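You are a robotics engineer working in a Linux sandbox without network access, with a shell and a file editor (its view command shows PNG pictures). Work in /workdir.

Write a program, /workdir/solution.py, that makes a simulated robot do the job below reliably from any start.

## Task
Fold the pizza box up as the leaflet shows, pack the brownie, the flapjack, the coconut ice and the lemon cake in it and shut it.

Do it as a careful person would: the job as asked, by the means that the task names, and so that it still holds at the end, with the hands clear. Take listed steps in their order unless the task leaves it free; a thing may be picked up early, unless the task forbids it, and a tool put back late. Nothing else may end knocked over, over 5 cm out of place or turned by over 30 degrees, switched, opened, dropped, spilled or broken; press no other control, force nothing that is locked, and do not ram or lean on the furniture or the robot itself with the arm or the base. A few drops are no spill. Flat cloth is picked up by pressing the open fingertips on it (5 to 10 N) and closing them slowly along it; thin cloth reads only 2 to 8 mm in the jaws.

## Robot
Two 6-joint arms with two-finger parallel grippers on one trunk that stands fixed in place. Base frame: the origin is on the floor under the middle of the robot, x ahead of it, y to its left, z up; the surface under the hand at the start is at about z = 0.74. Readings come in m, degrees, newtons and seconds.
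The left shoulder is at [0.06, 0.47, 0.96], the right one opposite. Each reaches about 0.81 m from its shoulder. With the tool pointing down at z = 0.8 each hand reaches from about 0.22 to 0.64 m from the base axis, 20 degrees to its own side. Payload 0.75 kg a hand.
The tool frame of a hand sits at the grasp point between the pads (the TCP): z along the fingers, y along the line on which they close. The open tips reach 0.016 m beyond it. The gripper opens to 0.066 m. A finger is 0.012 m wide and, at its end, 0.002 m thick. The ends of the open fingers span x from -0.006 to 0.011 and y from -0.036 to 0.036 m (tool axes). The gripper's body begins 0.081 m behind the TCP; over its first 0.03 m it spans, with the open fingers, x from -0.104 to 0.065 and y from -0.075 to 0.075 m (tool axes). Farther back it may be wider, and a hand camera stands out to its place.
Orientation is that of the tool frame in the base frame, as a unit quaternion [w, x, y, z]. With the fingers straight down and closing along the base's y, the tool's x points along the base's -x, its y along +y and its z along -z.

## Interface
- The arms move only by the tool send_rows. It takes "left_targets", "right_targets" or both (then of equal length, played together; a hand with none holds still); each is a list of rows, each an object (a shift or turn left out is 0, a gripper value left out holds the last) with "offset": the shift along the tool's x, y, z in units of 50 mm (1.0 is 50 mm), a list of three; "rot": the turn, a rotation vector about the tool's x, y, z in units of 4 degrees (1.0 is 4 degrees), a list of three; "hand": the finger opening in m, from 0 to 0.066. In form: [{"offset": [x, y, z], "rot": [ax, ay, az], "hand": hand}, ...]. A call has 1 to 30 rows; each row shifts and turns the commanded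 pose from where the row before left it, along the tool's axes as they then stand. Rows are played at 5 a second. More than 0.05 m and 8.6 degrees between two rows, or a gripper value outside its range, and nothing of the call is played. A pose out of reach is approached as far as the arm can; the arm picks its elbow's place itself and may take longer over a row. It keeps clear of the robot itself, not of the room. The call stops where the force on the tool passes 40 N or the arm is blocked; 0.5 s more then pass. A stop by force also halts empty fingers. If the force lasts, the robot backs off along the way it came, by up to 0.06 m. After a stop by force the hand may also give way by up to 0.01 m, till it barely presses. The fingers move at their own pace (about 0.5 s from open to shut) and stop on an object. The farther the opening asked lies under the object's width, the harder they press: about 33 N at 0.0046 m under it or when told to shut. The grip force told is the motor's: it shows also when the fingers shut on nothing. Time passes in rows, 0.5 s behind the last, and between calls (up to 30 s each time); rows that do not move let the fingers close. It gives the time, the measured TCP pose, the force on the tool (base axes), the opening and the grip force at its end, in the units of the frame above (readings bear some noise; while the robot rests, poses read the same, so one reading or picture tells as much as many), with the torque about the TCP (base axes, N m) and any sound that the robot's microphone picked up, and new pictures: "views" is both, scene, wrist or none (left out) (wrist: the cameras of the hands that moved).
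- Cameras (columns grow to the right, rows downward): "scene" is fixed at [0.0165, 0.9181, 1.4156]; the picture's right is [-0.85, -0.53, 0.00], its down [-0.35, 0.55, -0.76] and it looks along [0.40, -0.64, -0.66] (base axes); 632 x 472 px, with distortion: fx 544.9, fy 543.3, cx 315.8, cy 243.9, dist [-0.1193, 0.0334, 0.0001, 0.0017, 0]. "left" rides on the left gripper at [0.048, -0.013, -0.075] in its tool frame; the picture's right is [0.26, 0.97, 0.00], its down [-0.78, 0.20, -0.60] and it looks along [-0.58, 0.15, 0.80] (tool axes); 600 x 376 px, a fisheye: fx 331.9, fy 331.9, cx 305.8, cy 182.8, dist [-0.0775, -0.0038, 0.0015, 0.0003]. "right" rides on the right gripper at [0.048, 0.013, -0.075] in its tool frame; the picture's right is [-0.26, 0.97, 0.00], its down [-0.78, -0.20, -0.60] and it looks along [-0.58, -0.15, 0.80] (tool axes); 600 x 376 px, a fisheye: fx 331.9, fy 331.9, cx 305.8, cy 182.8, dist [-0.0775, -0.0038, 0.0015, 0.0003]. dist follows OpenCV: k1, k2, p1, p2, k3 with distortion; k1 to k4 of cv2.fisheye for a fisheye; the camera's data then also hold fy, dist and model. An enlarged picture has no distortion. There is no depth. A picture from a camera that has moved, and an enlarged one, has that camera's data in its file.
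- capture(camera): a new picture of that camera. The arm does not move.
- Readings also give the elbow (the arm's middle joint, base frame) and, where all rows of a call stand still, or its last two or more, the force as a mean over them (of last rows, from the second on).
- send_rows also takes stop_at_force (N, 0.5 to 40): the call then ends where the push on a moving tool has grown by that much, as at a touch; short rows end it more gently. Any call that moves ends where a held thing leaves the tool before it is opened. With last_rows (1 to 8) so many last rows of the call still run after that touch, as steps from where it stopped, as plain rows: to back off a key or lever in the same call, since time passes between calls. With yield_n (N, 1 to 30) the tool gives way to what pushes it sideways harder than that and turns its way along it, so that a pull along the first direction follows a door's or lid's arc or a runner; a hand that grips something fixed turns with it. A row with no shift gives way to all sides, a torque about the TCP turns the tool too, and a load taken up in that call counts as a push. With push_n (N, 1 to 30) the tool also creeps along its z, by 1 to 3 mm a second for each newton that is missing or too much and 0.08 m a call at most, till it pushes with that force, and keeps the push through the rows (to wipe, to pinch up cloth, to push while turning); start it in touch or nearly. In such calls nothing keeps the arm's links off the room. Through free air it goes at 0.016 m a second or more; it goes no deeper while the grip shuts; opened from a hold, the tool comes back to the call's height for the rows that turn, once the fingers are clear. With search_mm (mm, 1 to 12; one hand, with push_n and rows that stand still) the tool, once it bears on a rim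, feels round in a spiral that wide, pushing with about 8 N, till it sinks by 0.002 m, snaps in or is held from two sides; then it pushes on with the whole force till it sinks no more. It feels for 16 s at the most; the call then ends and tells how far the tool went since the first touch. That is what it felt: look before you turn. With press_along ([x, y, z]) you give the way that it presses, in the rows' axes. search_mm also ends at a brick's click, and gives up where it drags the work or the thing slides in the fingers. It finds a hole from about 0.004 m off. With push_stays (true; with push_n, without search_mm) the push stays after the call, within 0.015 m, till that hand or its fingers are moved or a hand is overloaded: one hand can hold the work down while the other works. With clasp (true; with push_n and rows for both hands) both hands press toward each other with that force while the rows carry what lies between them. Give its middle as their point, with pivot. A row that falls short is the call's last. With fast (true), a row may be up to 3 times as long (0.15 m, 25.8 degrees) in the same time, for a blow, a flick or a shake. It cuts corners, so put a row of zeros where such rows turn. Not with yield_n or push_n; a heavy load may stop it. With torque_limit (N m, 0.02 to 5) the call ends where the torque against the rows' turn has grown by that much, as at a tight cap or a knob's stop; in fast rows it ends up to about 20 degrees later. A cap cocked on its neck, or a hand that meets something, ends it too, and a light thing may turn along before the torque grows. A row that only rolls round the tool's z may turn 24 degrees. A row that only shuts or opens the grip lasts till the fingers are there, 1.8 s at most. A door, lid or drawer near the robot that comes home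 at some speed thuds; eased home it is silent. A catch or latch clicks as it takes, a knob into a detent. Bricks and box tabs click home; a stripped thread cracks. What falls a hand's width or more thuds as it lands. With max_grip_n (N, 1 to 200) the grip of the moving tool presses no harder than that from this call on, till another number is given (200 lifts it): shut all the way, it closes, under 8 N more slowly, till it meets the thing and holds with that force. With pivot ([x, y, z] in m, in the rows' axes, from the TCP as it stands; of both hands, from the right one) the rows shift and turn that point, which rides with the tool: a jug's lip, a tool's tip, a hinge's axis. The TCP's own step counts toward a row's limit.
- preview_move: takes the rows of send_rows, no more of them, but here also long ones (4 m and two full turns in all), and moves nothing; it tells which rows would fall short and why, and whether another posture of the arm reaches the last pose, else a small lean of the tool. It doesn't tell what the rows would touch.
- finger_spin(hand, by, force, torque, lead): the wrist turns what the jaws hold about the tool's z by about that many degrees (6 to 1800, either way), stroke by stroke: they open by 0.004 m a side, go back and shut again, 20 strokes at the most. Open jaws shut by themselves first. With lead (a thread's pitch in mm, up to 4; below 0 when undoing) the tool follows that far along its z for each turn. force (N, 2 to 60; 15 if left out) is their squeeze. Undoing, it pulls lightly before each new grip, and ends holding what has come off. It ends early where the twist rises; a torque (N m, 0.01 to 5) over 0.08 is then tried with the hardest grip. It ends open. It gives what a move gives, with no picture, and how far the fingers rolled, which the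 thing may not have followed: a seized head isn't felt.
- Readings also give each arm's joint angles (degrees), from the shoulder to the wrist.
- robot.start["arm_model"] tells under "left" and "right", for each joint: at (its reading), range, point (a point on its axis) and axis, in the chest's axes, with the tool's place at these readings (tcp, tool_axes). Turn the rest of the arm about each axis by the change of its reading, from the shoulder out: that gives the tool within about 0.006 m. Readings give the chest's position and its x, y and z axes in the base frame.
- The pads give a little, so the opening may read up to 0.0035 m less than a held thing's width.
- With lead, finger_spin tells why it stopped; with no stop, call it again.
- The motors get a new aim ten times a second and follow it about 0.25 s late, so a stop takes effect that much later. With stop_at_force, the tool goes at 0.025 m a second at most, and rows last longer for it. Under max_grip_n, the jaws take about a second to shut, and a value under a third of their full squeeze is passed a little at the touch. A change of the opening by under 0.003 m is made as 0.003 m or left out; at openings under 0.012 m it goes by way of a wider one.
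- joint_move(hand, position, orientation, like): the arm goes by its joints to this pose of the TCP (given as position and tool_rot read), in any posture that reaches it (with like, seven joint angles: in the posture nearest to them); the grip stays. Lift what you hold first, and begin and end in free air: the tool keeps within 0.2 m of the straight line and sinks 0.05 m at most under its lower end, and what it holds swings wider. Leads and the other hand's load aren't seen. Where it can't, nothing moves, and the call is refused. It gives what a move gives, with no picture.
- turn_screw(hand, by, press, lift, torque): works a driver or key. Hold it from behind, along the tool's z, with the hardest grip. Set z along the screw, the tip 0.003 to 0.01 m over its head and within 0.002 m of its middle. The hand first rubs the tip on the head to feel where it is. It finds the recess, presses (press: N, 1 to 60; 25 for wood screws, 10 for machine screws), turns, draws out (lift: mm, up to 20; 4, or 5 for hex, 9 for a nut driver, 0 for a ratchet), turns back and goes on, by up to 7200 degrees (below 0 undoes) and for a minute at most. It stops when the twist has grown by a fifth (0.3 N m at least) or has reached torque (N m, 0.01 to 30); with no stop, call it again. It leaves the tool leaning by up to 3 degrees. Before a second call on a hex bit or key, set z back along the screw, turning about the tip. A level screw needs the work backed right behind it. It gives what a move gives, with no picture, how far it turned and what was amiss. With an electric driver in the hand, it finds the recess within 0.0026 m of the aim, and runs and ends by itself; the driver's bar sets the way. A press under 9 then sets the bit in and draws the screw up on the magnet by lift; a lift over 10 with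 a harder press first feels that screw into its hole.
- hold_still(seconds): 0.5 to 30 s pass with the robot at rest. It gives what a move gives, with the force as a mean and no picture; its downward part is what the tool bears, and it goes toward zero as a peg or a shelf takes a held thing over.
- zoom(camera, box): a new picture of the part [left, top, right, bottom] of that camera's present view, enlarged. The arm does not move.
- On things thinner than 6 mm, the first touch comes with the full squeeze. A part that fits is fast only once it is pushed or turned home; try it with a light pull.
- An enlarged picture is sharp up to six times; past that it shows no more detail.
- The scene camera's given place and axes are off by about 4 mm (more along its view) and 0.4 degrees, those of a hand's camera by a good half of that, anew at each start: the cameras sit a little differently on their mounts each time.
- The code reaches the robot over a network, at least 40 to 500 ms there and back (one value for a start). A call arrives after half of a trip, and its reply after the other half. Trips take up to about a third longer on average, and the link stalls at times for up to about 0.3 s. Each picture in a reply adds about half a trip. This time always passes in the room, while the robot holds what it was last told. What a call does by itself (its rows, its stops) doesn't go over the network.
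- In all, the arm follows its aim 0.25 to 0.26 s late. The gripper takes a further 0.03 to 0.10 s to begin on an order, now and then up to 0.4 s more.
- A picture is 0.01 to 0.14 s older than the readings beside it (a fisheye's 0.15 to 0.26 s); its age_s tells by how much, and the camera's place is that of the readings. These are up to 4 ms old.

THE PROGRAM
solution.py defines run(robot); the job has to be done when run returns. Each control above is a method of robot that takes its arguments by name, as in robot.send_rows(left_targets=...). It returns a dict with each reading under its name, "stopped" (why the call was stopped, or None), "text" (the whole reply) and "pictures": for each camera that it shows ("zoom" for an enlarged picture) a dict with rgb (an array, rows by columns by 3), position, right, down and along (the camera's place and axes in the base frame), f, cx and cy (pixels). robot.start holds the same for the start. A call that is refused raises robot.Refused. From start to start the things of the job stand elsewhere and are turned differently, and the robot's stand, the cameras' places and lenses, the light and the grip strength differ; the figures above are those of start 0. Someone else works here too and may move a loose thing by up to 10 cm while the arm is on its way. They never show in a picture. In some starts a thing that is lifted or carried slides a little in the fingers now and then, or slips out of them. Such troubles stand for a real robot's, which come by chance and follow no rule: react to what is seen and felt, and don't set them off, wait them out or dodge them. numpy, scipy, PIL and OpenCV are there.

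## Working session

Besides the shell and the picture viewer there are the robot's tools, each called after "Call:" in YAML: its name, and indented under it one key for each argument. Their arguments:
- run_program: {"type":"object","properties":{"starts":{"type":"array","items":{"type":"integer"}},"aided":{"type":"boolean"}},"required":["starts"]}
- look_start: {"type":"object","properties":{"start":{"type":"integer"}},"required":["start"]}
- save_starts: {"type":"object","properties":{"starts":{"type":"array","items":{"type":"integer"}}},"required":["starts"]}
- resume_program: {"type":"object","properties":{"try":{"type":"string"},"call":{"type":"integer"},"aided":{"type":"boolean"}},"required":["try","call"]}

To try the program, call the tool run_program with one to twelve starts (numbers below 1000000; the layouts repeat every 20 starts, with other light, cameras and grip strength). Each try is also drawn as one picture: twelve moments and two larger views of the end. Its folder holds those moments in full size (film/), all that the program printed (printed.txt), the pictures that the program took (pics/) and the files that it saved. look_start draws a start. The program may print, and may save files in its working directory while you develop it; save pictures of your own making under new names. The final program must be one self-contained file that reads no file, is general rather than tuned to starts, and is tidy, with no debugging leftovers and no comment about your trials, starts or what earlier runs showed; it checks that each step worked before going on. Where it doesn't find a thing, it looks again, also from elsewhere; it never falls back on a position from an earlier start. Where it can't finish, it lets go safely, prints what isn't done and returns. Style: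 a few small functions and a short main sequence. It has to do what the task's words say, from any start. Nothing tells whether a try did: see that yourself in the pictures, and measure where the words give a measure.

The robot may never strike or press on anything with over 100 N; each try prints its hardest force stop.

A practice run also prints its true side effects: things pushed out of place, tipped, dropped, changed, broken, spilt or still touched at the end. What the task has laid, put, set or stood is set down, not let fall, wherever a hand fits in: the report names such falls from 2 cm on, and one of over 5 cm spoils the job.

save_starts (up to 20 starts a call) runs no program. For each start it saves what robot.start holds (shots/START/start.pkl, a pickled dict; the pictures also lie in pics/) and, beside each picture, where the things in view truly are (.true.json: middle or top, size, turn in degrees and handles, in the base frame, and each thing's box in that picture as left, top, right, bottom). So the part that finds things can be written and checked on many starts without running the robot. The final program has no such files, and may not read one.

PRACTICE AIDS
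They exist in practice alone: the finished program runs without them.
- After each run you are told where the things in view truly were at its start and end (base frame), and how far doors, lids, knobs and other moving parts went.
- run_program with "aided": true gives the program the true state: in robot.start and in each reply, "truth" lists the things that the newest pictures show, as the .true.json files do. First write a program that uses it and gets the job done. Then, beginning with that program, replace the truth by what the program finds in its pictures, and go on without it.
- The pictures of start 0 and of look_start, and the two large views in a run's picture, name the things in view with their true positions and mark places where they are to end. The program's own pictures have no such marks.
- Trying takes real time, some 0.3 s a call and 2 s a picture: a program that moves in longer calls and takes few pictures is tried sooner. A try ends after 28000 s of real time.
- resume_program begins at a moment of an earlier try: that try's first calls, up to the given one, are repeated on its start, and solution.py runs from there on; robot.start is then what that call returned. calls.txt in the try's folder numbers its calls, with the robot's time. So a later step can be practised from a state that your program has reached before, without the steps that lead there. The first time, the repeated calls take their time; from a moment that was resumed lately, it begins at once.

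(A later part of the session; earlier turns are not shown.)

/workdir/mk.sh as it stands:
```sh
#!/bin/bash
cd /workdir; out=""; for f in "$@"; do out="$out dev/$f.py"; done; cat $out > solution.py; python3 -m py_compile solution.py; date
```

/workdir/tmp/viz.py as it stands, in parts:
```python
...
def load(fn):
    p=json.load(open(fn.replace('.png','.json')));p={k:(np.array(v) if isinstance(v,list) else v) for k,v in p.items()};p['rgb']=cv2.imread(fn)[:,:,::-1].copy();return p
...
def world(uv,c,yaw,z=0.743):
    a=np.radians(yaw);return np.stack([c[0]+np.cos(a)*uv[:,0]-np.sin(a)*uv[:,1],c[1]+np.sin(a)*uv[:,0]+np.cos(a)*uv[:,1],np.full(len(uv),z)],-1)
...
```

View /workdir/tmp/a.png

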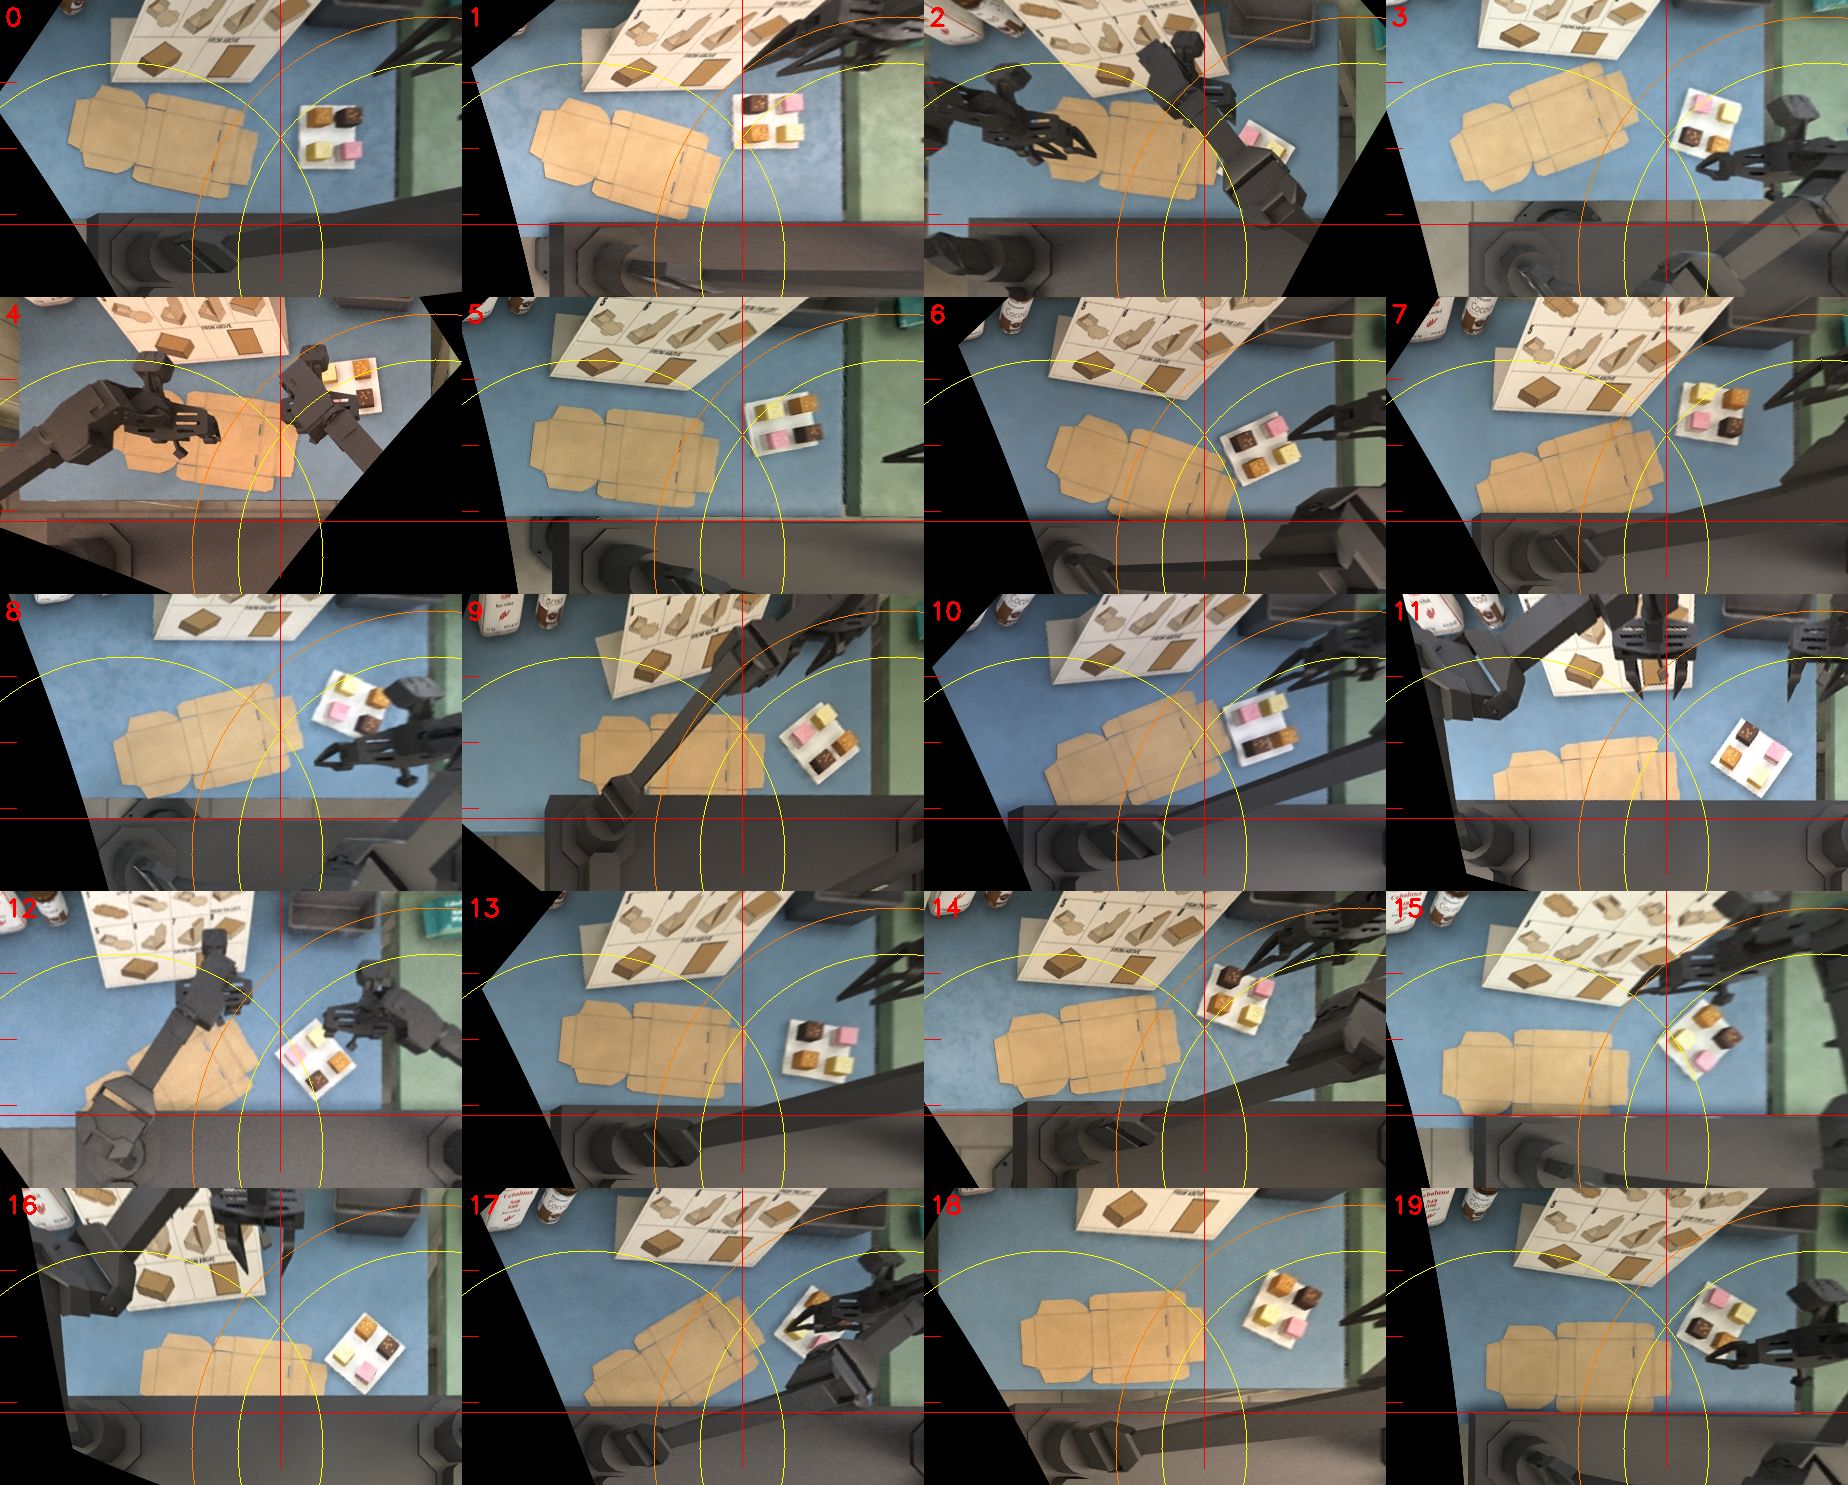

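```bash
cd /workdir && mkdir -p dev/old && mv dev/{base,cal,fing,e1,e2,core,dbg}.py dev/old/
cat > dev/arm.py <<'EOF'
"""Fold the pizza box, pack the four cakes and shut it.

Lengths are in mm and angles in degrees. The world frame is the base frame with z = 0 on the table.
The box frame has its origin in the middle of the box's floor, v toward the lid and u across.
"""
import cv2
import numpy as np
from scipy.ndimage import map_coordinates
from scipy.optimize import least_squares
from scipy.spatial.transform import Rotation

X, Y, Z = np.eye(3)
TABLE = 740.0
DOWN = np.diag([-1.0, 1.0, -1.0])
OPEN = 66.0


class Trouble(Exception):
    """A step that cannot be done."""


def rot(axis, degrees=1.0):
    return Rotation.from_rotvec(np.asarray(axis, float) * np.radians(degrees)).as_matrix()


def rotvec(R):
    return Rotation.from_matrix(R).as_rotvec(degrees=True)


def sin(degrees):
    return np.sin(np.radians(degrees))


def cos(degrees):
    return np.cos(np.radians(degrees))


def atan(y, x):
    return np.degrees(np.arctan2(y, x))


def norm(v):
    return np.linalg.norm(v, axis=-1)


def vec(*values):
    return np.array(values, float)


# ------------------------------------------------------------------ arms
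UPPER, FORE, WRIST = np.hypot(60, 300), 300.0, 199.7
TIP = vec(2.5, 0, 16)
FLANGE = np.array([[0, 0, 1], [0, 1, 0], [-1, 0, 0.0]])
LIMITS = np.array([[-175, 175], [-102, 68], [24, 176], [-172, 172], [-103, 124], [-172, 172.0]])
NEUTRAL = vec(0, 0, 90, 0, 60, 0)
DEADBAND = vec(0.22, 0.6, 0.45, 0.2, 0.15, 0.35)
STIFFNESS = vec(43, 265, 227, 10, 60, 10)


def shoulder(side):
    return vec(60, 470 * side, 960 - TABLE)


def kinematics(side, q):
    """The point between the fingertips, the tool's axes, and that point's motion per radian of each joint."""
    p, R, joints = shoulder(side), np.eye(3), []
    links = (0 * X, vec(60, 0, 300), 0 * X, FORE * X, 0 * X, WRIST * X + FLANGE @ TIP)
    for axis, angle, link in zip((-side * Z, Y, Y, -side * X, Y, -side * X), q - vec(0, 0, 90, 0, 0, 0), links):
        joints.append((R @ axis, p))
        R = R @ rot(axis, angle)
        p = p + R @ link
    return p, R @ FLANGE, np.array([np.cross(axis, p - at) for axis, at in joints])


def posture(side, p, R, near=NEUTRAL):
    """The joint angles nearest to `near` that put the fingertips at p with axes R."""
    w = p - R @ (TIP + WRIST * Z) - shoulder(side)
    d = min(norm(w), UPPER + FORE - 1e-3)
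    rise = atan(w[2], norm(w[:2]))
    a = np.degrees(np.arccos((UPPER ** 2 + d ** 2 - FORE ** 2) / (2 * UPPER * d)))
    b = np.degrees(np.arccos((FORE ** 2 + d ** 2 - UPPER ** 2) / (2 * FORE * d)))
    q0, q1 = -side * atan(w[1], w[0]), 90 - rise - a - atan(60, 300)
    M = (rot(-side * Z, q0) @ rot(Y, b - rise)).T @ R @ FLANGE.T
    q3, q4, q5 = -side * atan(M[1, 0], -M[2, 0]), atan(norm(M[1:, 0]), M[0, 0]), -side * atan(M[0, 1], M[0, 2])
    both = np.array([[q0, q1, b - rise - q1 + 90, q3 + 180 * f, q4 * (1 - 2 * f), q5 + 180 * f] for f in (0, 1)])
    both[:, 3:] = near[3:] + (both[:, 3:] - near[3:] + 180) % 360 - 180
    return both[np.argmin(abs(both - near)[:, :5].sum(1))]


def slack(q):
    """Degrees left to the nearest joint limit."""
    return min(np.min(q - LIMITS[:, 0]), np.min(LIMITS[:, 1] - q))


class Hand:
    """One arm, commanded in true poses: joint offsets, friction and softness are allowed for."""

    def __init__(self, robot, name):
        self.robot, self.name, self.side = robot, name, 1 if name == 'left' else -1
        self.offsets, self.mount_error, self.opening = np.zeros(6), np.zeros(6), OPEN
        self.read(robot.start)
        self.resync()
        picture, (p, R, _) = robot.start['pictures'][name], kinematics(self.side, self.q)
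        axes = np.transpose([picture['right'], picture['down'], picture['along']])
        self.mount = (R.T @ (1000 * np.array(picture['position']) - TABLE * Z - p),
                      R.T @ Rotation.from_matrix(axes).as_matrix())

    def read(self, reply):
        self.reply = reply
        get = lambda key: np.array(reply[f'{self.name}_{key}'])
        R = Rotation.from_quat(get('tool_rot'), scalar_first=True).as_matrix()
        self.q = np.delete(get('joint angles'), 2)
        if abs(self.q[4]) > 5:
            self.q = posture(self.side, 1000 * get('position') - TABLE * Z + R @ TIP, R, self.q)
        self.force, self.gap, self.squeeze = get('ft_force'), 1000 * get('opening'), get('gripper_force')

    def resync(self):
        """Take the measured pose as the commanded one, as the robot does after a stop."""
        self.aim, self.sent = self.q.copy(), self.q.copy()
        self.lead, self.trim, self.bend = np.zeros(6), np.zeros(6), np.zeros(6)

    def pose(self):
        return kinematics(self.side, self.q + self.offsets)[:2]

    def goal(self):
        return kinematics(self.side, self.aim + self.offsets)[:2]

    def camera(self, q, offsets, mount_error):
        p, R, _ = kinematics(self.side, q + offsets)
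        return p + R @ (self.mount[0] + mount_error[:3]), R @ rot(mount_error[3:]) @ self.mount[1]

    def row(self, q, opening, press):
        if slack(q) < 0:
            raise Trouble(f'the {self.name} arm cannot reach far enough')
        bend = np.degrees(-press * kinematics(self.side, q + self.offsets)[2][:, 2] / 1000 / STIFFNESS)
        self.lead = np.clip(self.lead + 2 * (q + bend - self.aim - self.bend), -DEADBAND, DEADBAND)
        p0, R0, _ = kinematics(self.side, self.sent)
        self.aim, self.bend, self.sent = q, bend, q + bend + self.lead + self.trim
        p1, R1, _ = kinematics(self.side, self.sent)
        row = {'offset': list(R0.T @ (p1 - R1 @ TIP - p0 + R0 @ TIP) / 50), 'rot': list(rotvec(R0.T @ R1) / 4)}
        if opening is not None:
            self.opening = float(np.clip(opening, 0, OPEN))
            row['hand'] = self.opening / 1000
        return row

    def line(self, p, R=None, opening=None, press=0, step=30, turn=7):
        """Rows that move the fingertips in a straight line, pressing down with `press` newtons."""
        (p0, R0), g0 = self.goal(), self.opening
        r = np.zeros(3) if R is None else rotvec(R @ R0.T)
        n = int(max(norm(p - p0) / step, norm(r) / turn) + 0.99) or 1
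        rows, t, dt = [], 0, 1 / n
        while t < 1 - 1e-6:
            s = min(1, t + dt)
            q = posture(self.side, p0 + s * (p - p0), rot(r, s) @ R0, self.aim + self.offsets) - self.offsets
            if abs(q - self.aim).max() > 14 and dt > 0.1 / n:
                dt /= 2
                continue
            rows.append(self.row(q, None if opening is None else g0 + s * (opening - g0), press))
            t, dt = s, min(1 / n, 2 * dt)
        return rows

    def send(self, rows, **options):
        for i in range(0, len(rows), 30):
            self.read(self.robot.send_rows(**{self.name + '_targets': rows[i:i + 30]}, **options))
            if self.reply['stopped']:
                self.resync()
                return False
        return True

    def go(self, p, R=None, opening=None, press=0, step=30, **options):
        return self.send(self.line(p, R, opening, press, step), **options)

    def swing(self, p, R, opening=None):
        """Move by the joints through free air, ending in the plain posture for that pose."""
        start, end = self.aim, posture(self.side, p, R) - self.offsets
        ways = [kinematics(self.side, start + t * (end - start)) for t in np.linspace(0, 1, 21)]
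        pace = max(max(norm(a[0] - b[0]) / 35, norm(rotvec(a[1].T @ b[1])) / 7) for a, b in zip(ways, ways[1:]))
        n = int(max(20 * pace, abs(end - start).max() / 14)) + 1
        self.trim = np.zeros(6)
        return self.send([self.row(start + t * (end - start), opening, 0) for t in np.arange(1, n + 1) / n])

    def travel(self, p, R, opening=None, height=110):
        """Go up, across above the work, and down to p."""
        here = self.goal()[0]
        if here[2] < height - 5:
            self.go(vec(*here[:2], height))
        self.swing(vec(*p[:2], max(height, p[2])), R, opening)
        if p[2] < height:
            self.go(p, R)

    def settle(self, tolerance=1.5):
        for _ in range(3):
            if norm(self.pose()[0] - self.goal()[0]) < tolerance:
                return
            self.trim += 0.6 * (self.aim - self.q)
            self.go(*self.goal())

    def look(self):
        self.send([self.row(self.aim, None, 0)])
        reply = self.robot.capture(camera=self.name)
        return View(reply['pictures'][self.name], self)


EOF
cat > dev/see.py <<'EOF'
# ------------------------------------------------------------------ the box as hinged panels
def mirrored(half):
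    return half + [(-u, v) for u, v in half[::-1]]


def make_panels():
    """name: (parent, middle of its crease, direction from the crease outward, outline), all as laid flat."""
    panels = {
        'floor': (None, (0, 0), 0, mirrored([(86.5, -91.6), (86.5, 91.6)])),
        'front': ('floor', (0, -91.6), -90, mirrored([(88.5, -142.6), (88.5, -91.6)])),
        'top': ('front', (0, -142.6), -90, mirrored([(84.5, -149.3), (84.5, -142.6)])),
        'inner': ('top', (0, -149.3), -90, mirrored([(31, -198), (32, -201), (64, -201), (65, -198), (82, -198),
                                                     (84.5, -149.3)])),
        'back': ('floor', (0, 91.6), 90, mirrored([(87, 91.6), (87, 143)])),
        'lid': ('back', (0, 143), 90, mirrored([(81.6, 143), (81.6, 316)])),
        'flap': ('lid', (0, 316), 90, mirrored([(78, 316), (66.5, 358.5)]))}
    wing = [(81.6, 150), (91, 151.5), (99, 156), (108, 166), (117, 179), (126, 196), (126, 293), (81.6, 309.5)]
    ear = [(90, 88.3), (136.5, 88.3), (136.5, 127), (126, 147.5), (90, 147.5)]
    for name, s in (('near', -1), ('far', 1)):
        outline = [(86.5 * s, -88.3), (138 * s, -88.3), (138 * s, 88.3), (86.5 * s, 88.3)]
        panels[f'{name} side'] = ('floor', (86.5 * s, 0), 90 - 90 * s, outline)
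        panels[f'{name} wing'] = ('lid', (81.6 * s, 245), 90 - 90 * s, [(u * s, v) for u, v in wing])
        for end, e in (('front', -1), ('back', 1)):
            panels[f'{name} {end} ear'] = (f'{name} side', (113 * s, 88.3 * e), 90 * e, [(u * s, v * e) for u, v in ear])
    return panels


def edge_points(outline):
    """Points along an outline in the card's middle plane, with their outward normals."""
    corners = np.c_[outline, np.full(len(outline), 1.5)]
    sense = np.sign(cv2.contourArea(np.float32(outline), True))
    found = [(a + (b - a) * s / norm(b - a), sense * np.cross(b - a, Z) / norm(b - a))
             for a, b in zip(corners, np.roll(corners, -1, 0)) for s in np.arange(3, norm(b - a) - 2, 4)]
    return np.array(found).transpose(1, 0, 2)


PANELS = make_panels()
NAMES = list(PANELS)
EDGES = [edge_points(outline) for *_, outline in PANELS.values()]
EDGE_OWNER = np.concatenate([np.full(edge.shape[1], i) for i, edge in enumerate(EDGES)])
EDGE_POINT, EDGE_NORMAL = np.concatenate(EDGES, 1)


class Box:
    """Where the box lies (x, y, yaw) and how far each of its creases is folded."""

    def __init__(self, place, folds=None):
        self.place, self.folds = np.array(place, float), dict(folds or dict.fromkeys(NAMES, 0.0))

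    def axes(self):
        return rot(Z, self.place[2])

    def at(self, u, v, z=0):
        return vec(*self.place[:2], 0) + self.axes() @ vec(u, v, z)

    def frames(self):
        """For each panel, the turn and shift that take it from the flat blank into the world."""
        frames = {None: (self.axes(), self.at(0, 0))}
        for name, (parent, crease, outward, _) in PANELS.items():
            (R, t), pivot = frames[parent], vec(*crease, 1.5)
            fold = rot(vec(sin(outward), -cos(outward), 0), self.folds[name])
            frames[name] = R @ fold, t + R @ (pivot - fold @ pivot)
        return [np.array([frames[name][k] for name in NAMES]) for k in (0, 1)]

    def edges(self, eye, which=slice(None)):
        """Edge points as they show from `eye`, their outward normals and the directions they run in."""
        R, t = (part[EDGE_OWNER[which]] for part in self.frames())
        p, out = np.einsum('nij,nj->ni', R, EDGE_POINT[which]) + t, np.einsum('nij,nj->ni', R, EDGE_NORMAL[which])
        face = R[:, :, 2] * np.sign(np.sum(R[:, :, 2] * (eye - p), 1))[:, None]
        return p + 1.5 * face * (np.sum(out * (eye - p), 1) < 0)[:, None], out, np.cross(face, out)

    def covers(self, eye, points):
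        """Whether the rays from `eye` through the points meet the box."""
        hit = np.zeros(len(points), bool)
        for (*_, outline), R, t in zip(PANELS.values(), *self.frames()):
            o, d = (eye - t) @ R, (points - eye) @ R
            s = (1.5 - o[2]) / (d[:, 2] + 1e-9)
            hull = cv2.convexHull(np.float32(outline))[:, 0]
            a, b = np.roll(hull, -1, 0) - hull, (o + s[:, None] * d)[:, None, :2] - hull
            hit |= (s > 0) & np.all(a[:, 0] * b[..., 1] > a[:, 1] * b[..., 0], 1)
        return hit

    def outline(self, eye):
        """The edge points on the box's silhouette from `eye`, and unit steps from them away from the box."""
        p, out, along = self.edges(eye)
        away = np.cross(along, p - eye)
        away *= (np.sign(np.sum(away * out, 1)) / norm(away))[:, None]
        which = np.flatnonzero(~self.covers(eye, p + 3 * away) & ~self.covers(eye, p + 7 * away))
        return which, p[which], away[which]


# ------------------------------------------------------------------ seeing the box
class View:
    """A hand camera's picture. `warmth` is positive on card, negative on the table and near 0 elsewhere."""

    def __init__(self, picture, hand):
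        self.picture, self.hand, self.q = picture, hand, hand.q.copy()
        self.eye, self.axes = hand.camera(self.q, hand.offsets, hand.mount_error)
        self.rgb = cv2.GaussianBlur(np.float32(picture['rgb']), (0, 0), 0.7)
        self.contrast = self.rgb[..., 0] - self.rgb[..., 2]
        self.warmth = self.contrast / (self.rgb.sum(2) + 60)
        self.kind = np.float32(self.warmth > 0.085) - np.float32(self.warmth < -0.04)

    def project(self, points, nudge=np.zeros(6)):
        """Pixels of world points; `nudge` shifts and turns the camera about the hand's fingertips."""
        pivot = self.eye + self.axes @ vec(0, 30, 100)
        d = ((points - pivot - nudge[:3]) @ rot(nudge[3:]) + pivot - self.eye) @ self.axes
        r, c = norm(d[..., :2]) + 1e-9, self.picture
        t = np.minimum(np.arctan2(r, d[..., 2]), 1.5)
        t = t * np.polyval([*c['dist'][3::-1], 1], t * t) / r
        return d[..., :2] * t[..., None] * (c['f'], c['fy']) + (c['cx'], c['cy'])

    def sample(self, image, pixels, order=1):
        return map_coordinates(image, [pixels[..., 1], pixels[..., 0]], order=order)

    def score(self, box):
        """How much of the box's silhouette has card just inside and table just outside, less what has not."""
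        _, p, away = box.outline(self.eye)
        inside, outside = (self.sample(self.kind, self.project(p + s * away), 0) for s in (-3, 3))
        return np.sum((inside > 0) & (outside < 0)) - np.sum((inside < 0) | (outside > 0))

    def search(self, box, reach, spin):
        """Move the box to the best of a grid of places around its own."""
        _, p, away = box.outline(self.eye)
        steps = np.arange(-reach, reach + 1, 10.0)
        shifts = np.stack(np.meshgrid(steps, steps, [0]), -1).reshape(-1, 1, 3)
        centre, best = box.at(0, 0), (-np.inf, 0)
        for turn in np.arange(-spin, spin + 1, 3.0):
            inside, outside = (self.sample(self.kind, self.project(
                (p[::4] + s * away[::4] - centre) @ rot(Z, turn).T + centre + shifts), 0) for s in (-9, 9))
            scores = np.sum((inside > 0) & (outside < 0), 1) - 0.5 * np.sum((inside < 0) | (outside > 0), 1)
            if scores.max() > best[0]:
                best = scores.max(), vec(*shifts[scores.argmax(), 0, :2], turn)
        box.place += best[1]

    def edge_offsets(self, pixels, normals, reach):
        """Distances along the normals to the nearest change from card to table (NaN where there is none)."""
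        steps = np.arange(-reach - 3, reach + 3.1, 0.5)
        line = pixels[:, None] + steps[:, None] * normals[:, None]
        contrast, kind = self.sample(self.contrast, line), self.sample(self.kind, line, 0)
        slope = contrast[:, 4:-8] - contrast[:, 8:-4]
        strength = np.where((kind[:, :-12] > 0) & (kind[:, 12:] < 0), slope, 0) * (1 - 0.3 * abs(steps[6:-6]) / reach)
        rows, best = np.arange(len(pixels)), np.clip(strength.argmax(1), 1, slope.shape[1] - 2)
        before, at, after = (slope[rows, best + k] for k in (-1, 0, 1))
        fine = np.clip(0.5 * (before - after) / np.minimum(before - 2 * at + after, -1e-3), -1, 1)
        return np.where(strength[rows, best] > 10, steps[6:-6][best] + 0.5 * fine, np.nan)

    def fit(self, box, place_sd, camera_sd, fold_sd):
        """Fit the box's place, its folds and the camera to the silhouette.

        Returns the fitted box, the camera's nudge, the covariance and the number of edge points that agree."""
        names = list(fold_sd)
        sd = np.r_[np.repeat(place_sd, (2, 1)), np.repeat(camera_sd, 3), [fold_sd[name] for name in names]]
        x = np.zeros(len(sd))
        model = lambda x: Box(box.place + x[:3], {**box.folds, **{n: box.folds[n] + d for n, d in zip(names, x[9:])}})
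        for reach in (30, 20, 12, 7, 4, 3):
            which, p, away = model(x).outline(self.eye)
            pixels = self.project(p, x[3:9])
            normals = self.project(p + away, x[3:9]) - pixels
            normals /= norm(normals)[:, None] + 1e-9
            offsets = self.edge_offsets(pixels, normals, reach)
            which, pixels, normals, offsets = (a[np.isfinite(offsets)] for a in (which, pixels, normals, offsets))
            J = np.transpose([np.sum((self.project(model(y).edges(self.eye, which)[0], y[3:9]) - pixels) * normals, 1)
                              for y in x + 1e-4 * np.eye(len(x))]) / 1e-4
            step, scale = np.zeros(len(x)), max(0.6, reach / 6)
            for _ in range(10):
                weight = 0.3 / (scale ** 2 + (offsets - J @ step) ** 2)
                information = J.T @ (J * weight[:, None]) + np.diag(sd ** -2.0)
                step = np.linalg.solve(information, J.T @ (weight * offsets) - x / sd ** 2)
            x = x + step
        return model(x), x[3:9], np.linalg.inv(information), np.sum(abs(offsets - J @ step) < 1.2)


EOF
cat > dev/cal.py <<'EOF'
# ------------------------------------------------------------------ calibration
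def sighting(view, box):
    """The camera's pose in the box frame, measured in one picture of the flat blank, with its covariance."""
    _, nudge, covariance, support = view.fit(box, (0.01, 0.01), (20, 5), {})
    pivot, R = view.eye + view.axes @ vec(0, 30, 100) + nudge[:3], rot(nudge[3:]) @ view.axes
    noise = covariance[3:9, 3:9] + np.diag(np.repeat([0.9, 0.2], 3) ** 2)
    B = box.axes()
    return view.hand, view.q, (pivot - box.at(0, 0)) @ B, B.T @ R, np.linalg.inv(np.linalg.cholesky(noise)), support


def adjust(hands, box, sightings):
    """Find the joint offsets, camera mounts and box place that explain the sightings; returns their misfits."""
    def misfits(x):
        B, errors = rot(Z, x[2]), []
        for hand, q, pivot, R, whiten, _ in sightings:
            eye, axes = hand.camera(q, *x[3:].reshape(2, 2, 6)[hands.index(hand)])
            shift = B @ pivot + vec(*x[:2], 0) - eye - axes @ vec(0, 30, 100)
            errors.append(whiten @ np.r_[shift, rotvec(B @ R @ axes.T)])
        return np.array(errors)

    sd = np.tile(np.repeat([2.5, 2.5, 0.3], (6, 3, 3)), 2)
    x = np.r_[box.place, np.ravel([(hand.offsets, hand.mount_error) for hand in hands])]
    x = least_squares(lambda x: np.r_[misfits(x).ravel(), x[3:] / sd], x, loss='soft_l1', f_scale=2, ftol=1e-4).x
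    box.place = x[:3]
    for hand, (offsets, mount_error) in zip(hands, x[3:].reshape(2, 2, 6)):
        hand.offsets, hand.mount_error = offsets, mount_error
    return norm(misfits(x))


def tool(yaw, lean=0, toward=0):
    """Fingers down, turned by `yaw`, with the wrist leaning toward the compass direction `toward`."""
    return rot(vec(-sin(toward), cos(toward), 0), lean) @ rot(Z, yaw) @ DOWN


EOF
cat > dev/dbg.py <<'EOF'

import pickle, time
np.set_printoptions(suppress=True, linewidth=200, precision=1)
LOG = open('log.txt', 'w')
TRUE = {'left side': 'near side', 'right side': 'far side', 'left front ear': 'near front ear', 'right front ear': 'far front ear', 'left back ear': 'near back ear',
        'right back ear': 'far back ear', 'front wall': 'front', 'wall top': 'top', 'inner wall': 'inner', 'back wall': 'back', 'lid': 'lid', 'left lid wing': 'near wing',
        'right lid wing': 'far wing', 'lid flap': 'flap'}
SHORT = {'near side': 'NS', 'far side': 'FS', 'near front ear': 'nf', 'far front ear': 'ff', 'near back ear': 'nb', 'far back ear': 'fb', 'front': 'F', 'top': 'T', 'inner': 'I',
         'back': 'B', 'lid': 'lid', 'near wing': 'nw', 'far wing': 'fw', 'flap': 'fl', 'floor': ''}
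KNOWN, SHOWN, LAST = {}, {}, {}
def log(*a): print(*a, file=LOG, flush=True)
def truth(reply):
    T = {t['name'].replace('pizza box ', ''): t for t in reply.get('truth', [])}
    LAST.update(T)
    KNOWN.update({TRUE[k]: t['now'] for k, t in T.items() if k in TRUE})
    return T
def true_box():
    b = LAST['pizza box']
    return Box([b['centre'][0] * 1000, b['centre'][1] * 1000, b['yaw']], {**dict.fromkeys(NAMES, 0.0), **KNOWN})
def angles(reply):
    T = truth(reply); s = ''
    for k, v in KNOWN.items():
        if abs(v - SHOWN.get(k, 0)) > 1.5: s += f' {SHORT[k]}={v:.0f}'; SHOWN[k] = v
    if 'pizza box' in T:
        b = T['pizza box']; t = f' [{b["centre"][0]*1000:.0f},{b["centre"][1]*1000:.0f},{b["yaw"]:.0f}' + (f' tilt{b["tilt"]}]' if b['tilt'] else ']')
        if t != SHOWN.get('box'): s += t; SHOWN['box'] = t
    return s
def ints(v): return ','.join(f'{x:.0f}' for x in v)
def trace(h):
    (p, R), (g, G) = h.pose(), h.goal(); r = h.reply
    words = [l for l in r['text'].split('\n') if any(w in l for w in ('sound', 'heard', 'short', 'reach', 'click', 'thud', 'clear of'))]
    log(f'{h.name[0]}{r["t"]:.0f} @{ints(g)} e{ints(p - g)} F{ints(h.force)} g{h.gap:.1f}/{h.squeeze:.0f}{angles(r)}', (r['stopped'] or '')[:100], *words)
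_send = Hand.send
def send(self, rows, **o):
    ok = _send(self, rows, **o); trace(self); return ok
Hand.send = send
VIEWS = []
_look = Hand.look
def look(self):
    global trace
    t, trace = trace, lambda h: None
    cap = self.robot.capture
    class R:
        def __getattr__(s, k): return getattr(robot, k)
        def capture(s, **k):
            r = cap(**k); truth(r); return r
    robot, self.robot = self.robot, R()
    try: v = _look(self)
    finally: self.robot, trace = robot, t
    VIEWS.append(dict(picture=v.picture, name=self.name, q=v.q, eye=v.eye, axes=v.axes, mount=self.mount, offsets=self.offsets, mount_error=self.mount_error, t=self.reply['t'],
                      truth=dict(LAST), known=dict(KNOWN)))
    pickle.dump(VIEWS[-1], open(f'view{len(VIEWS):03d}.pkl', 'wb'))
    return v
Hand.look = look
def reset(h):
    p, R, _ = kinematics(h.side, h.q)
    r = h.robot.joint_move(hand=h.name, position=list((p - R @ TIP + TABLE * Z) / 1000), orientation=list(Rotation.from_matrix(R).as_quat(scalar_first=True)), like=list(np.insert(h.q, 2, 0)))
    h.resync(); h.read(r); trace(h)
def snap(robot, cam='scene'): truth(robot.capture(camera=cam))
EOF
cat > tmp/t1.py <<'EOF'
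import pickle,time
exec(''.join(open(f'/workdir/dev/{n}.py').read() for n in ('arm','see','cal')))
np.set_printoptions(suppress=True,linewidth=200,precision=1)
class Rb: pass
for st in (18,4,13):
    D=pickle.load(open(f'runs/005_start{st}/cal.pkl','rb'));rb=Rb();rb.start=D[0]
    T={t['name']:t for t in D[0]['truth']}['pizza box']
    hands=[Hand(rb,'left'),Hand(rb,'right')];box=Box([360,200,0]);S=[];t0=time.time()
    for i,r in enumerate(D[1:]):
        name=list(r['pictures'])[0];h=hands[name=='right'];h.read(r);v=View(r['pictures'][name],h)
        b=Box(box.place)
        if i==0: v.search(b,170,45);box=b
        elif sum(s[0] is h for s in S)<2: v.search(b,50,9)
        s=sighting(v,b)
        if s[-1]>40: S.append(s);m=adjust(hands,box,S)
        print(name[0],s[-1],end='; ')
    print('\n',st,time.time()-t0,box.place,T['centre'],T['yaw'],m)
    for h in hands: print(h.offsets,h.mount_error,h.mount[0])
EOF
python3 tmp/t1.py
```

```text
l 201; l 145; l 129; l 106; l 96; l 90; l 81; l 72; l 46; l 112; l 117; l 163; l 107; l 103; l 157; l 147; l 159; l 139; r 90; r 134; r 165; r 168; r 185; r 125; 
 18 11.309888362884521 [392.  190.1   2.4] [0.392, 0.191, 0.741] 3.0 [0.8 1.1 2.  1.5 1.  1.8 0.9 0.9 2.3 1.4 2.2 1.3 0.9 2.1 1.4 1.2 1.4 1.2 1.1 1.1 0.8 1.3 2.1 1.7]
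[ 1.   0.4 -0.5 -2.7  0.1 -0.3] [ 3.7  1.7 -1.1 -0.2 -0.  -0. ] [ 45.1 -12.8 -91.1]
[ 0.5  0.3 -0.4 -1.3 -0.2 -2.4] [-0.4 -1.4  1.5 -0.  -0.2 -0. ] [ 44.3  14.3 -92.2]
l 212; l 154; l 154; l 144; l 119; l 123; l 95; l 65; l 93; l 131; l 162; l 156; l 151; l 143; l 182; l 191; l 193; l 161; r 72; r 251; r 234; r 202; r 215; r 209; 
 4 11.077558279037476 [418.3 150.6  -9.5] [0.412, 0.158, 0.741] -8.0 [1.  0.8 1.1 1.  0.8 1.6 1.4 1.1 1.  1.3 1.9 1.5 1.2 0.8 1.5 1.5 1.2 1.  0.3 0.8 0.7 1.3 1.5 1. ]
[ 2.7  0.7 -0.9 -4.4 -2.9  1.3] [-0.2 -0.5  2.3  0.1 -0.1 -0. ] [ 44.9 -12.6 -90.9]
[-1.3  0.7 -0.9  0.3  2.7 -1.7] [-2.8  0.7  1.  -0.  -0.2 -0. ] [ 46.4  12.3 -91.9]
l 181; l 160; l 160; l 129; l 112; l 108; l 100; l 75; l 76; l 122; l 124; l 155; l 131; l 135; l 162; l 156; l 153; l 161; r 125; r 303; r 230; r 212; r 181; r 274; 
 13 11.577926874160767 [363.7 206.4  -4.1] [0.369, 0.204, 0.741] -5.0 [0.9 0.6 2.  1.8 1.2 1.2 1.7 0.6 2.  1.7 2.3 1.  1.3 0.4 0.8 1.6 1.8 0.7 2.2 1.  1.  0.7 1.  0.9]
[-0.9  0.5 -0.7  0.5  3.6 -2.8] [-1.1 -1.7  2.1 -0.1 -0.2  0.1] [ 45.4 -12.7 -91.4]
[ 2.2  0.3 -0.7 -3.3 -1.1  6.2] [-0.7  1.5 -0.4 -0.5  0.1  0. ] [ 45.9  13.8 -91.8]
```

```bash
cd /workdir && cat >> tmp/t1.py <<'EOF'
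    for k,name in ((1,'left'),(22,'right')):
        r=D[k];h=hands[name=='right'];h.read(r);v=View(r['pictures'][name],h);p,R=h.pose()
        im=r['pictures'][name]['rgb'][:,:,::-1]
        for s in (-1,1):
            P=np.array([p+R@vec(x,s*(h.gap/2+y),0) for x in (-6,6) for y in (0,2)]);px=v.project(P);c=px.mean(0).astype(int)
            crop=cv2.resize(im[c[1]-20:c[1]+20,c[0]-20:c[0]+20],None,fx=8,fy=8,interpolation=cv2.INTER_CUBIC)
            for a in px: cv2.circle(crop,tuple(((a-c+20.5)*8).astype(int)),3,(0,0,255),-1)
            globals().setdefault('ims',[]).append(crop)
cv2.imwrite('tmp/a.png',np.vstack([np.hstack(ims[i:i+4]) for i in (0,4,8)]))
EOF
python3 tmp/t1.py >/dev/null
```

```text
(no output)
```

View /workdir/tmp/a.png

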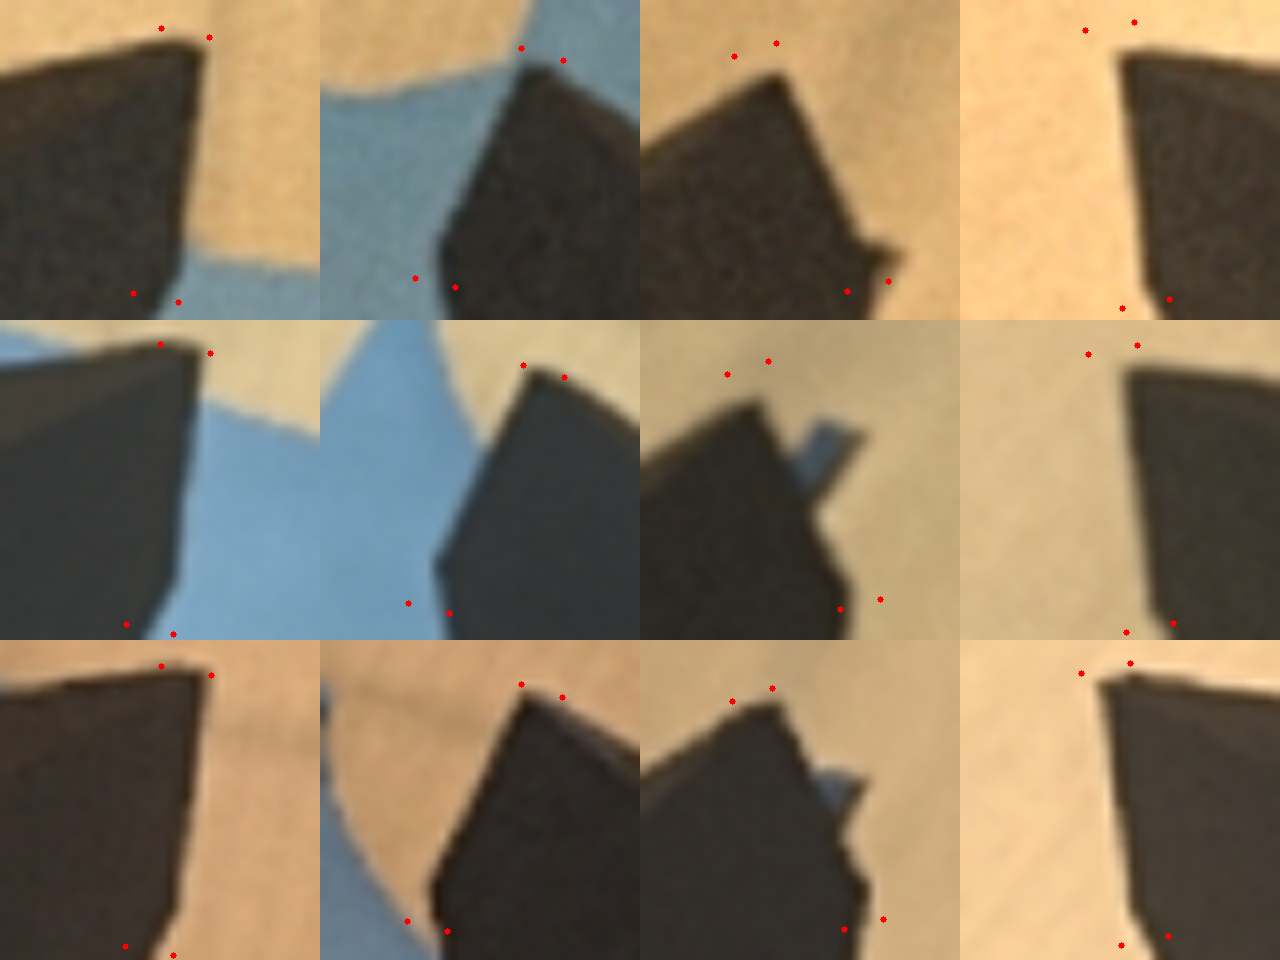

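```bash
cd /workdir && cat >> dev/cal.py <<'EOF'
def park(hand):
    hand.travel(vec(270, 400 * hand.side, 200), tool(0), OPEN, height=max(130, hand.goal()[0][2]))


# Viewpoints: x, y from the box's middle, z, then yaw, lean and the direction of the lean.
SURVEY = {'left': [(290, 110, 170, 0, 0, 0), (340, 220, 130, -90, 0, 0), (380, 320, 150, -120, 20, 90),
                   (300, 100, 120, -90, 35, 0), (400, 100, 120, -90, 35, 180), (330, 0, 130, 0, 30, 90),
                   (330, 40, 130, 90, 10, 90), (330, 200, 140, 90, 30, 90), (300, 260, 140, 0, 25, -90)],
          'right': [(300, -250, 200, 60, 10, -110), (340, -260, 130, 90, 0, 0), (300, -170, 130, 0, 30, -90),
                    (330, -150, 130, -90, 40, -110), (380, -220, 150, 130, 20, 180), (260, -220, 140, 45, 20, 0)]}


def calibrate(left, right):
    """Find the flat blank and use it as a target to calibrate both arms and their cameras."""
    box, sightings = Box((350, 200, 0)), []
    left.travel(vec(270, 240, 260), tool(0), OPEN)
    left.look().search(box, 200, 45)
    for hand in (left, right):
        for i, (x, dy, z, *attitude) in enumerate(SURVEY[hand.name]):
            p, R = vec(x, box.place[1] + dy, z), tool(*attitude)
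            while slack(posture(hand.side, p, R)) < 6 and abs(p[1]) < 470:
                p[1] += 20 * hand.side
            hand.travel(p, R)
            view, seen = hand.look(), Box(box.place)
            if i < 3:
                view.search(seen, 50, 9)
            sightings.append(sighting(view, seen))
            misfit = adjust([left, right], box, [s for s in sightings if s[-1] > 40])
        park(hand)
    log([s[-1] for s in sightings], misfit)
    return box


EOF
cat > dev/e1.py <<'EOF'
def run(robot):
    left, right = Hand(robot, 'left'), Hand(robot, 'right')
    park(right)
    box = calibrate(left, right)
    log('CAL', [list(np.round(robot.start['left_position'],4).tolist()), np.round(box.place,1).tolist()] + [np.round(a,2).tolist() for h in (left, right) for a in (h.offsets, h.mount_error)])
    log('box', box.place, true_box().place)
    for h, u, v, att in ((left, 0, 0, (-90, 0, 0)), (left, 0, 240, (-90, 0, 0)), (left, 60, 240, (-90, 40, 180)), (left, 0, 0, (-90, 40, 0)), (right, 0, -180, (90, 30, -110))):
        try:
            if h is right: park(left)
            R = tool(*att); h.travel(box.at(u, v, 12), R, 0); h.settle(); h.go(box.at(u, v, 1.5)); h.go(box.at(u, v, 1.5), press=12)
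            log('touch', h.pose()[0][2].round(1), h.force); h.go(box.at(u, v, 5))
        except Trouble as e: log(e); break
EOF
./mk.sh arm see cal dbg e1
```

```text
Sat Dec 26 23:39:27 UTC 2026
```

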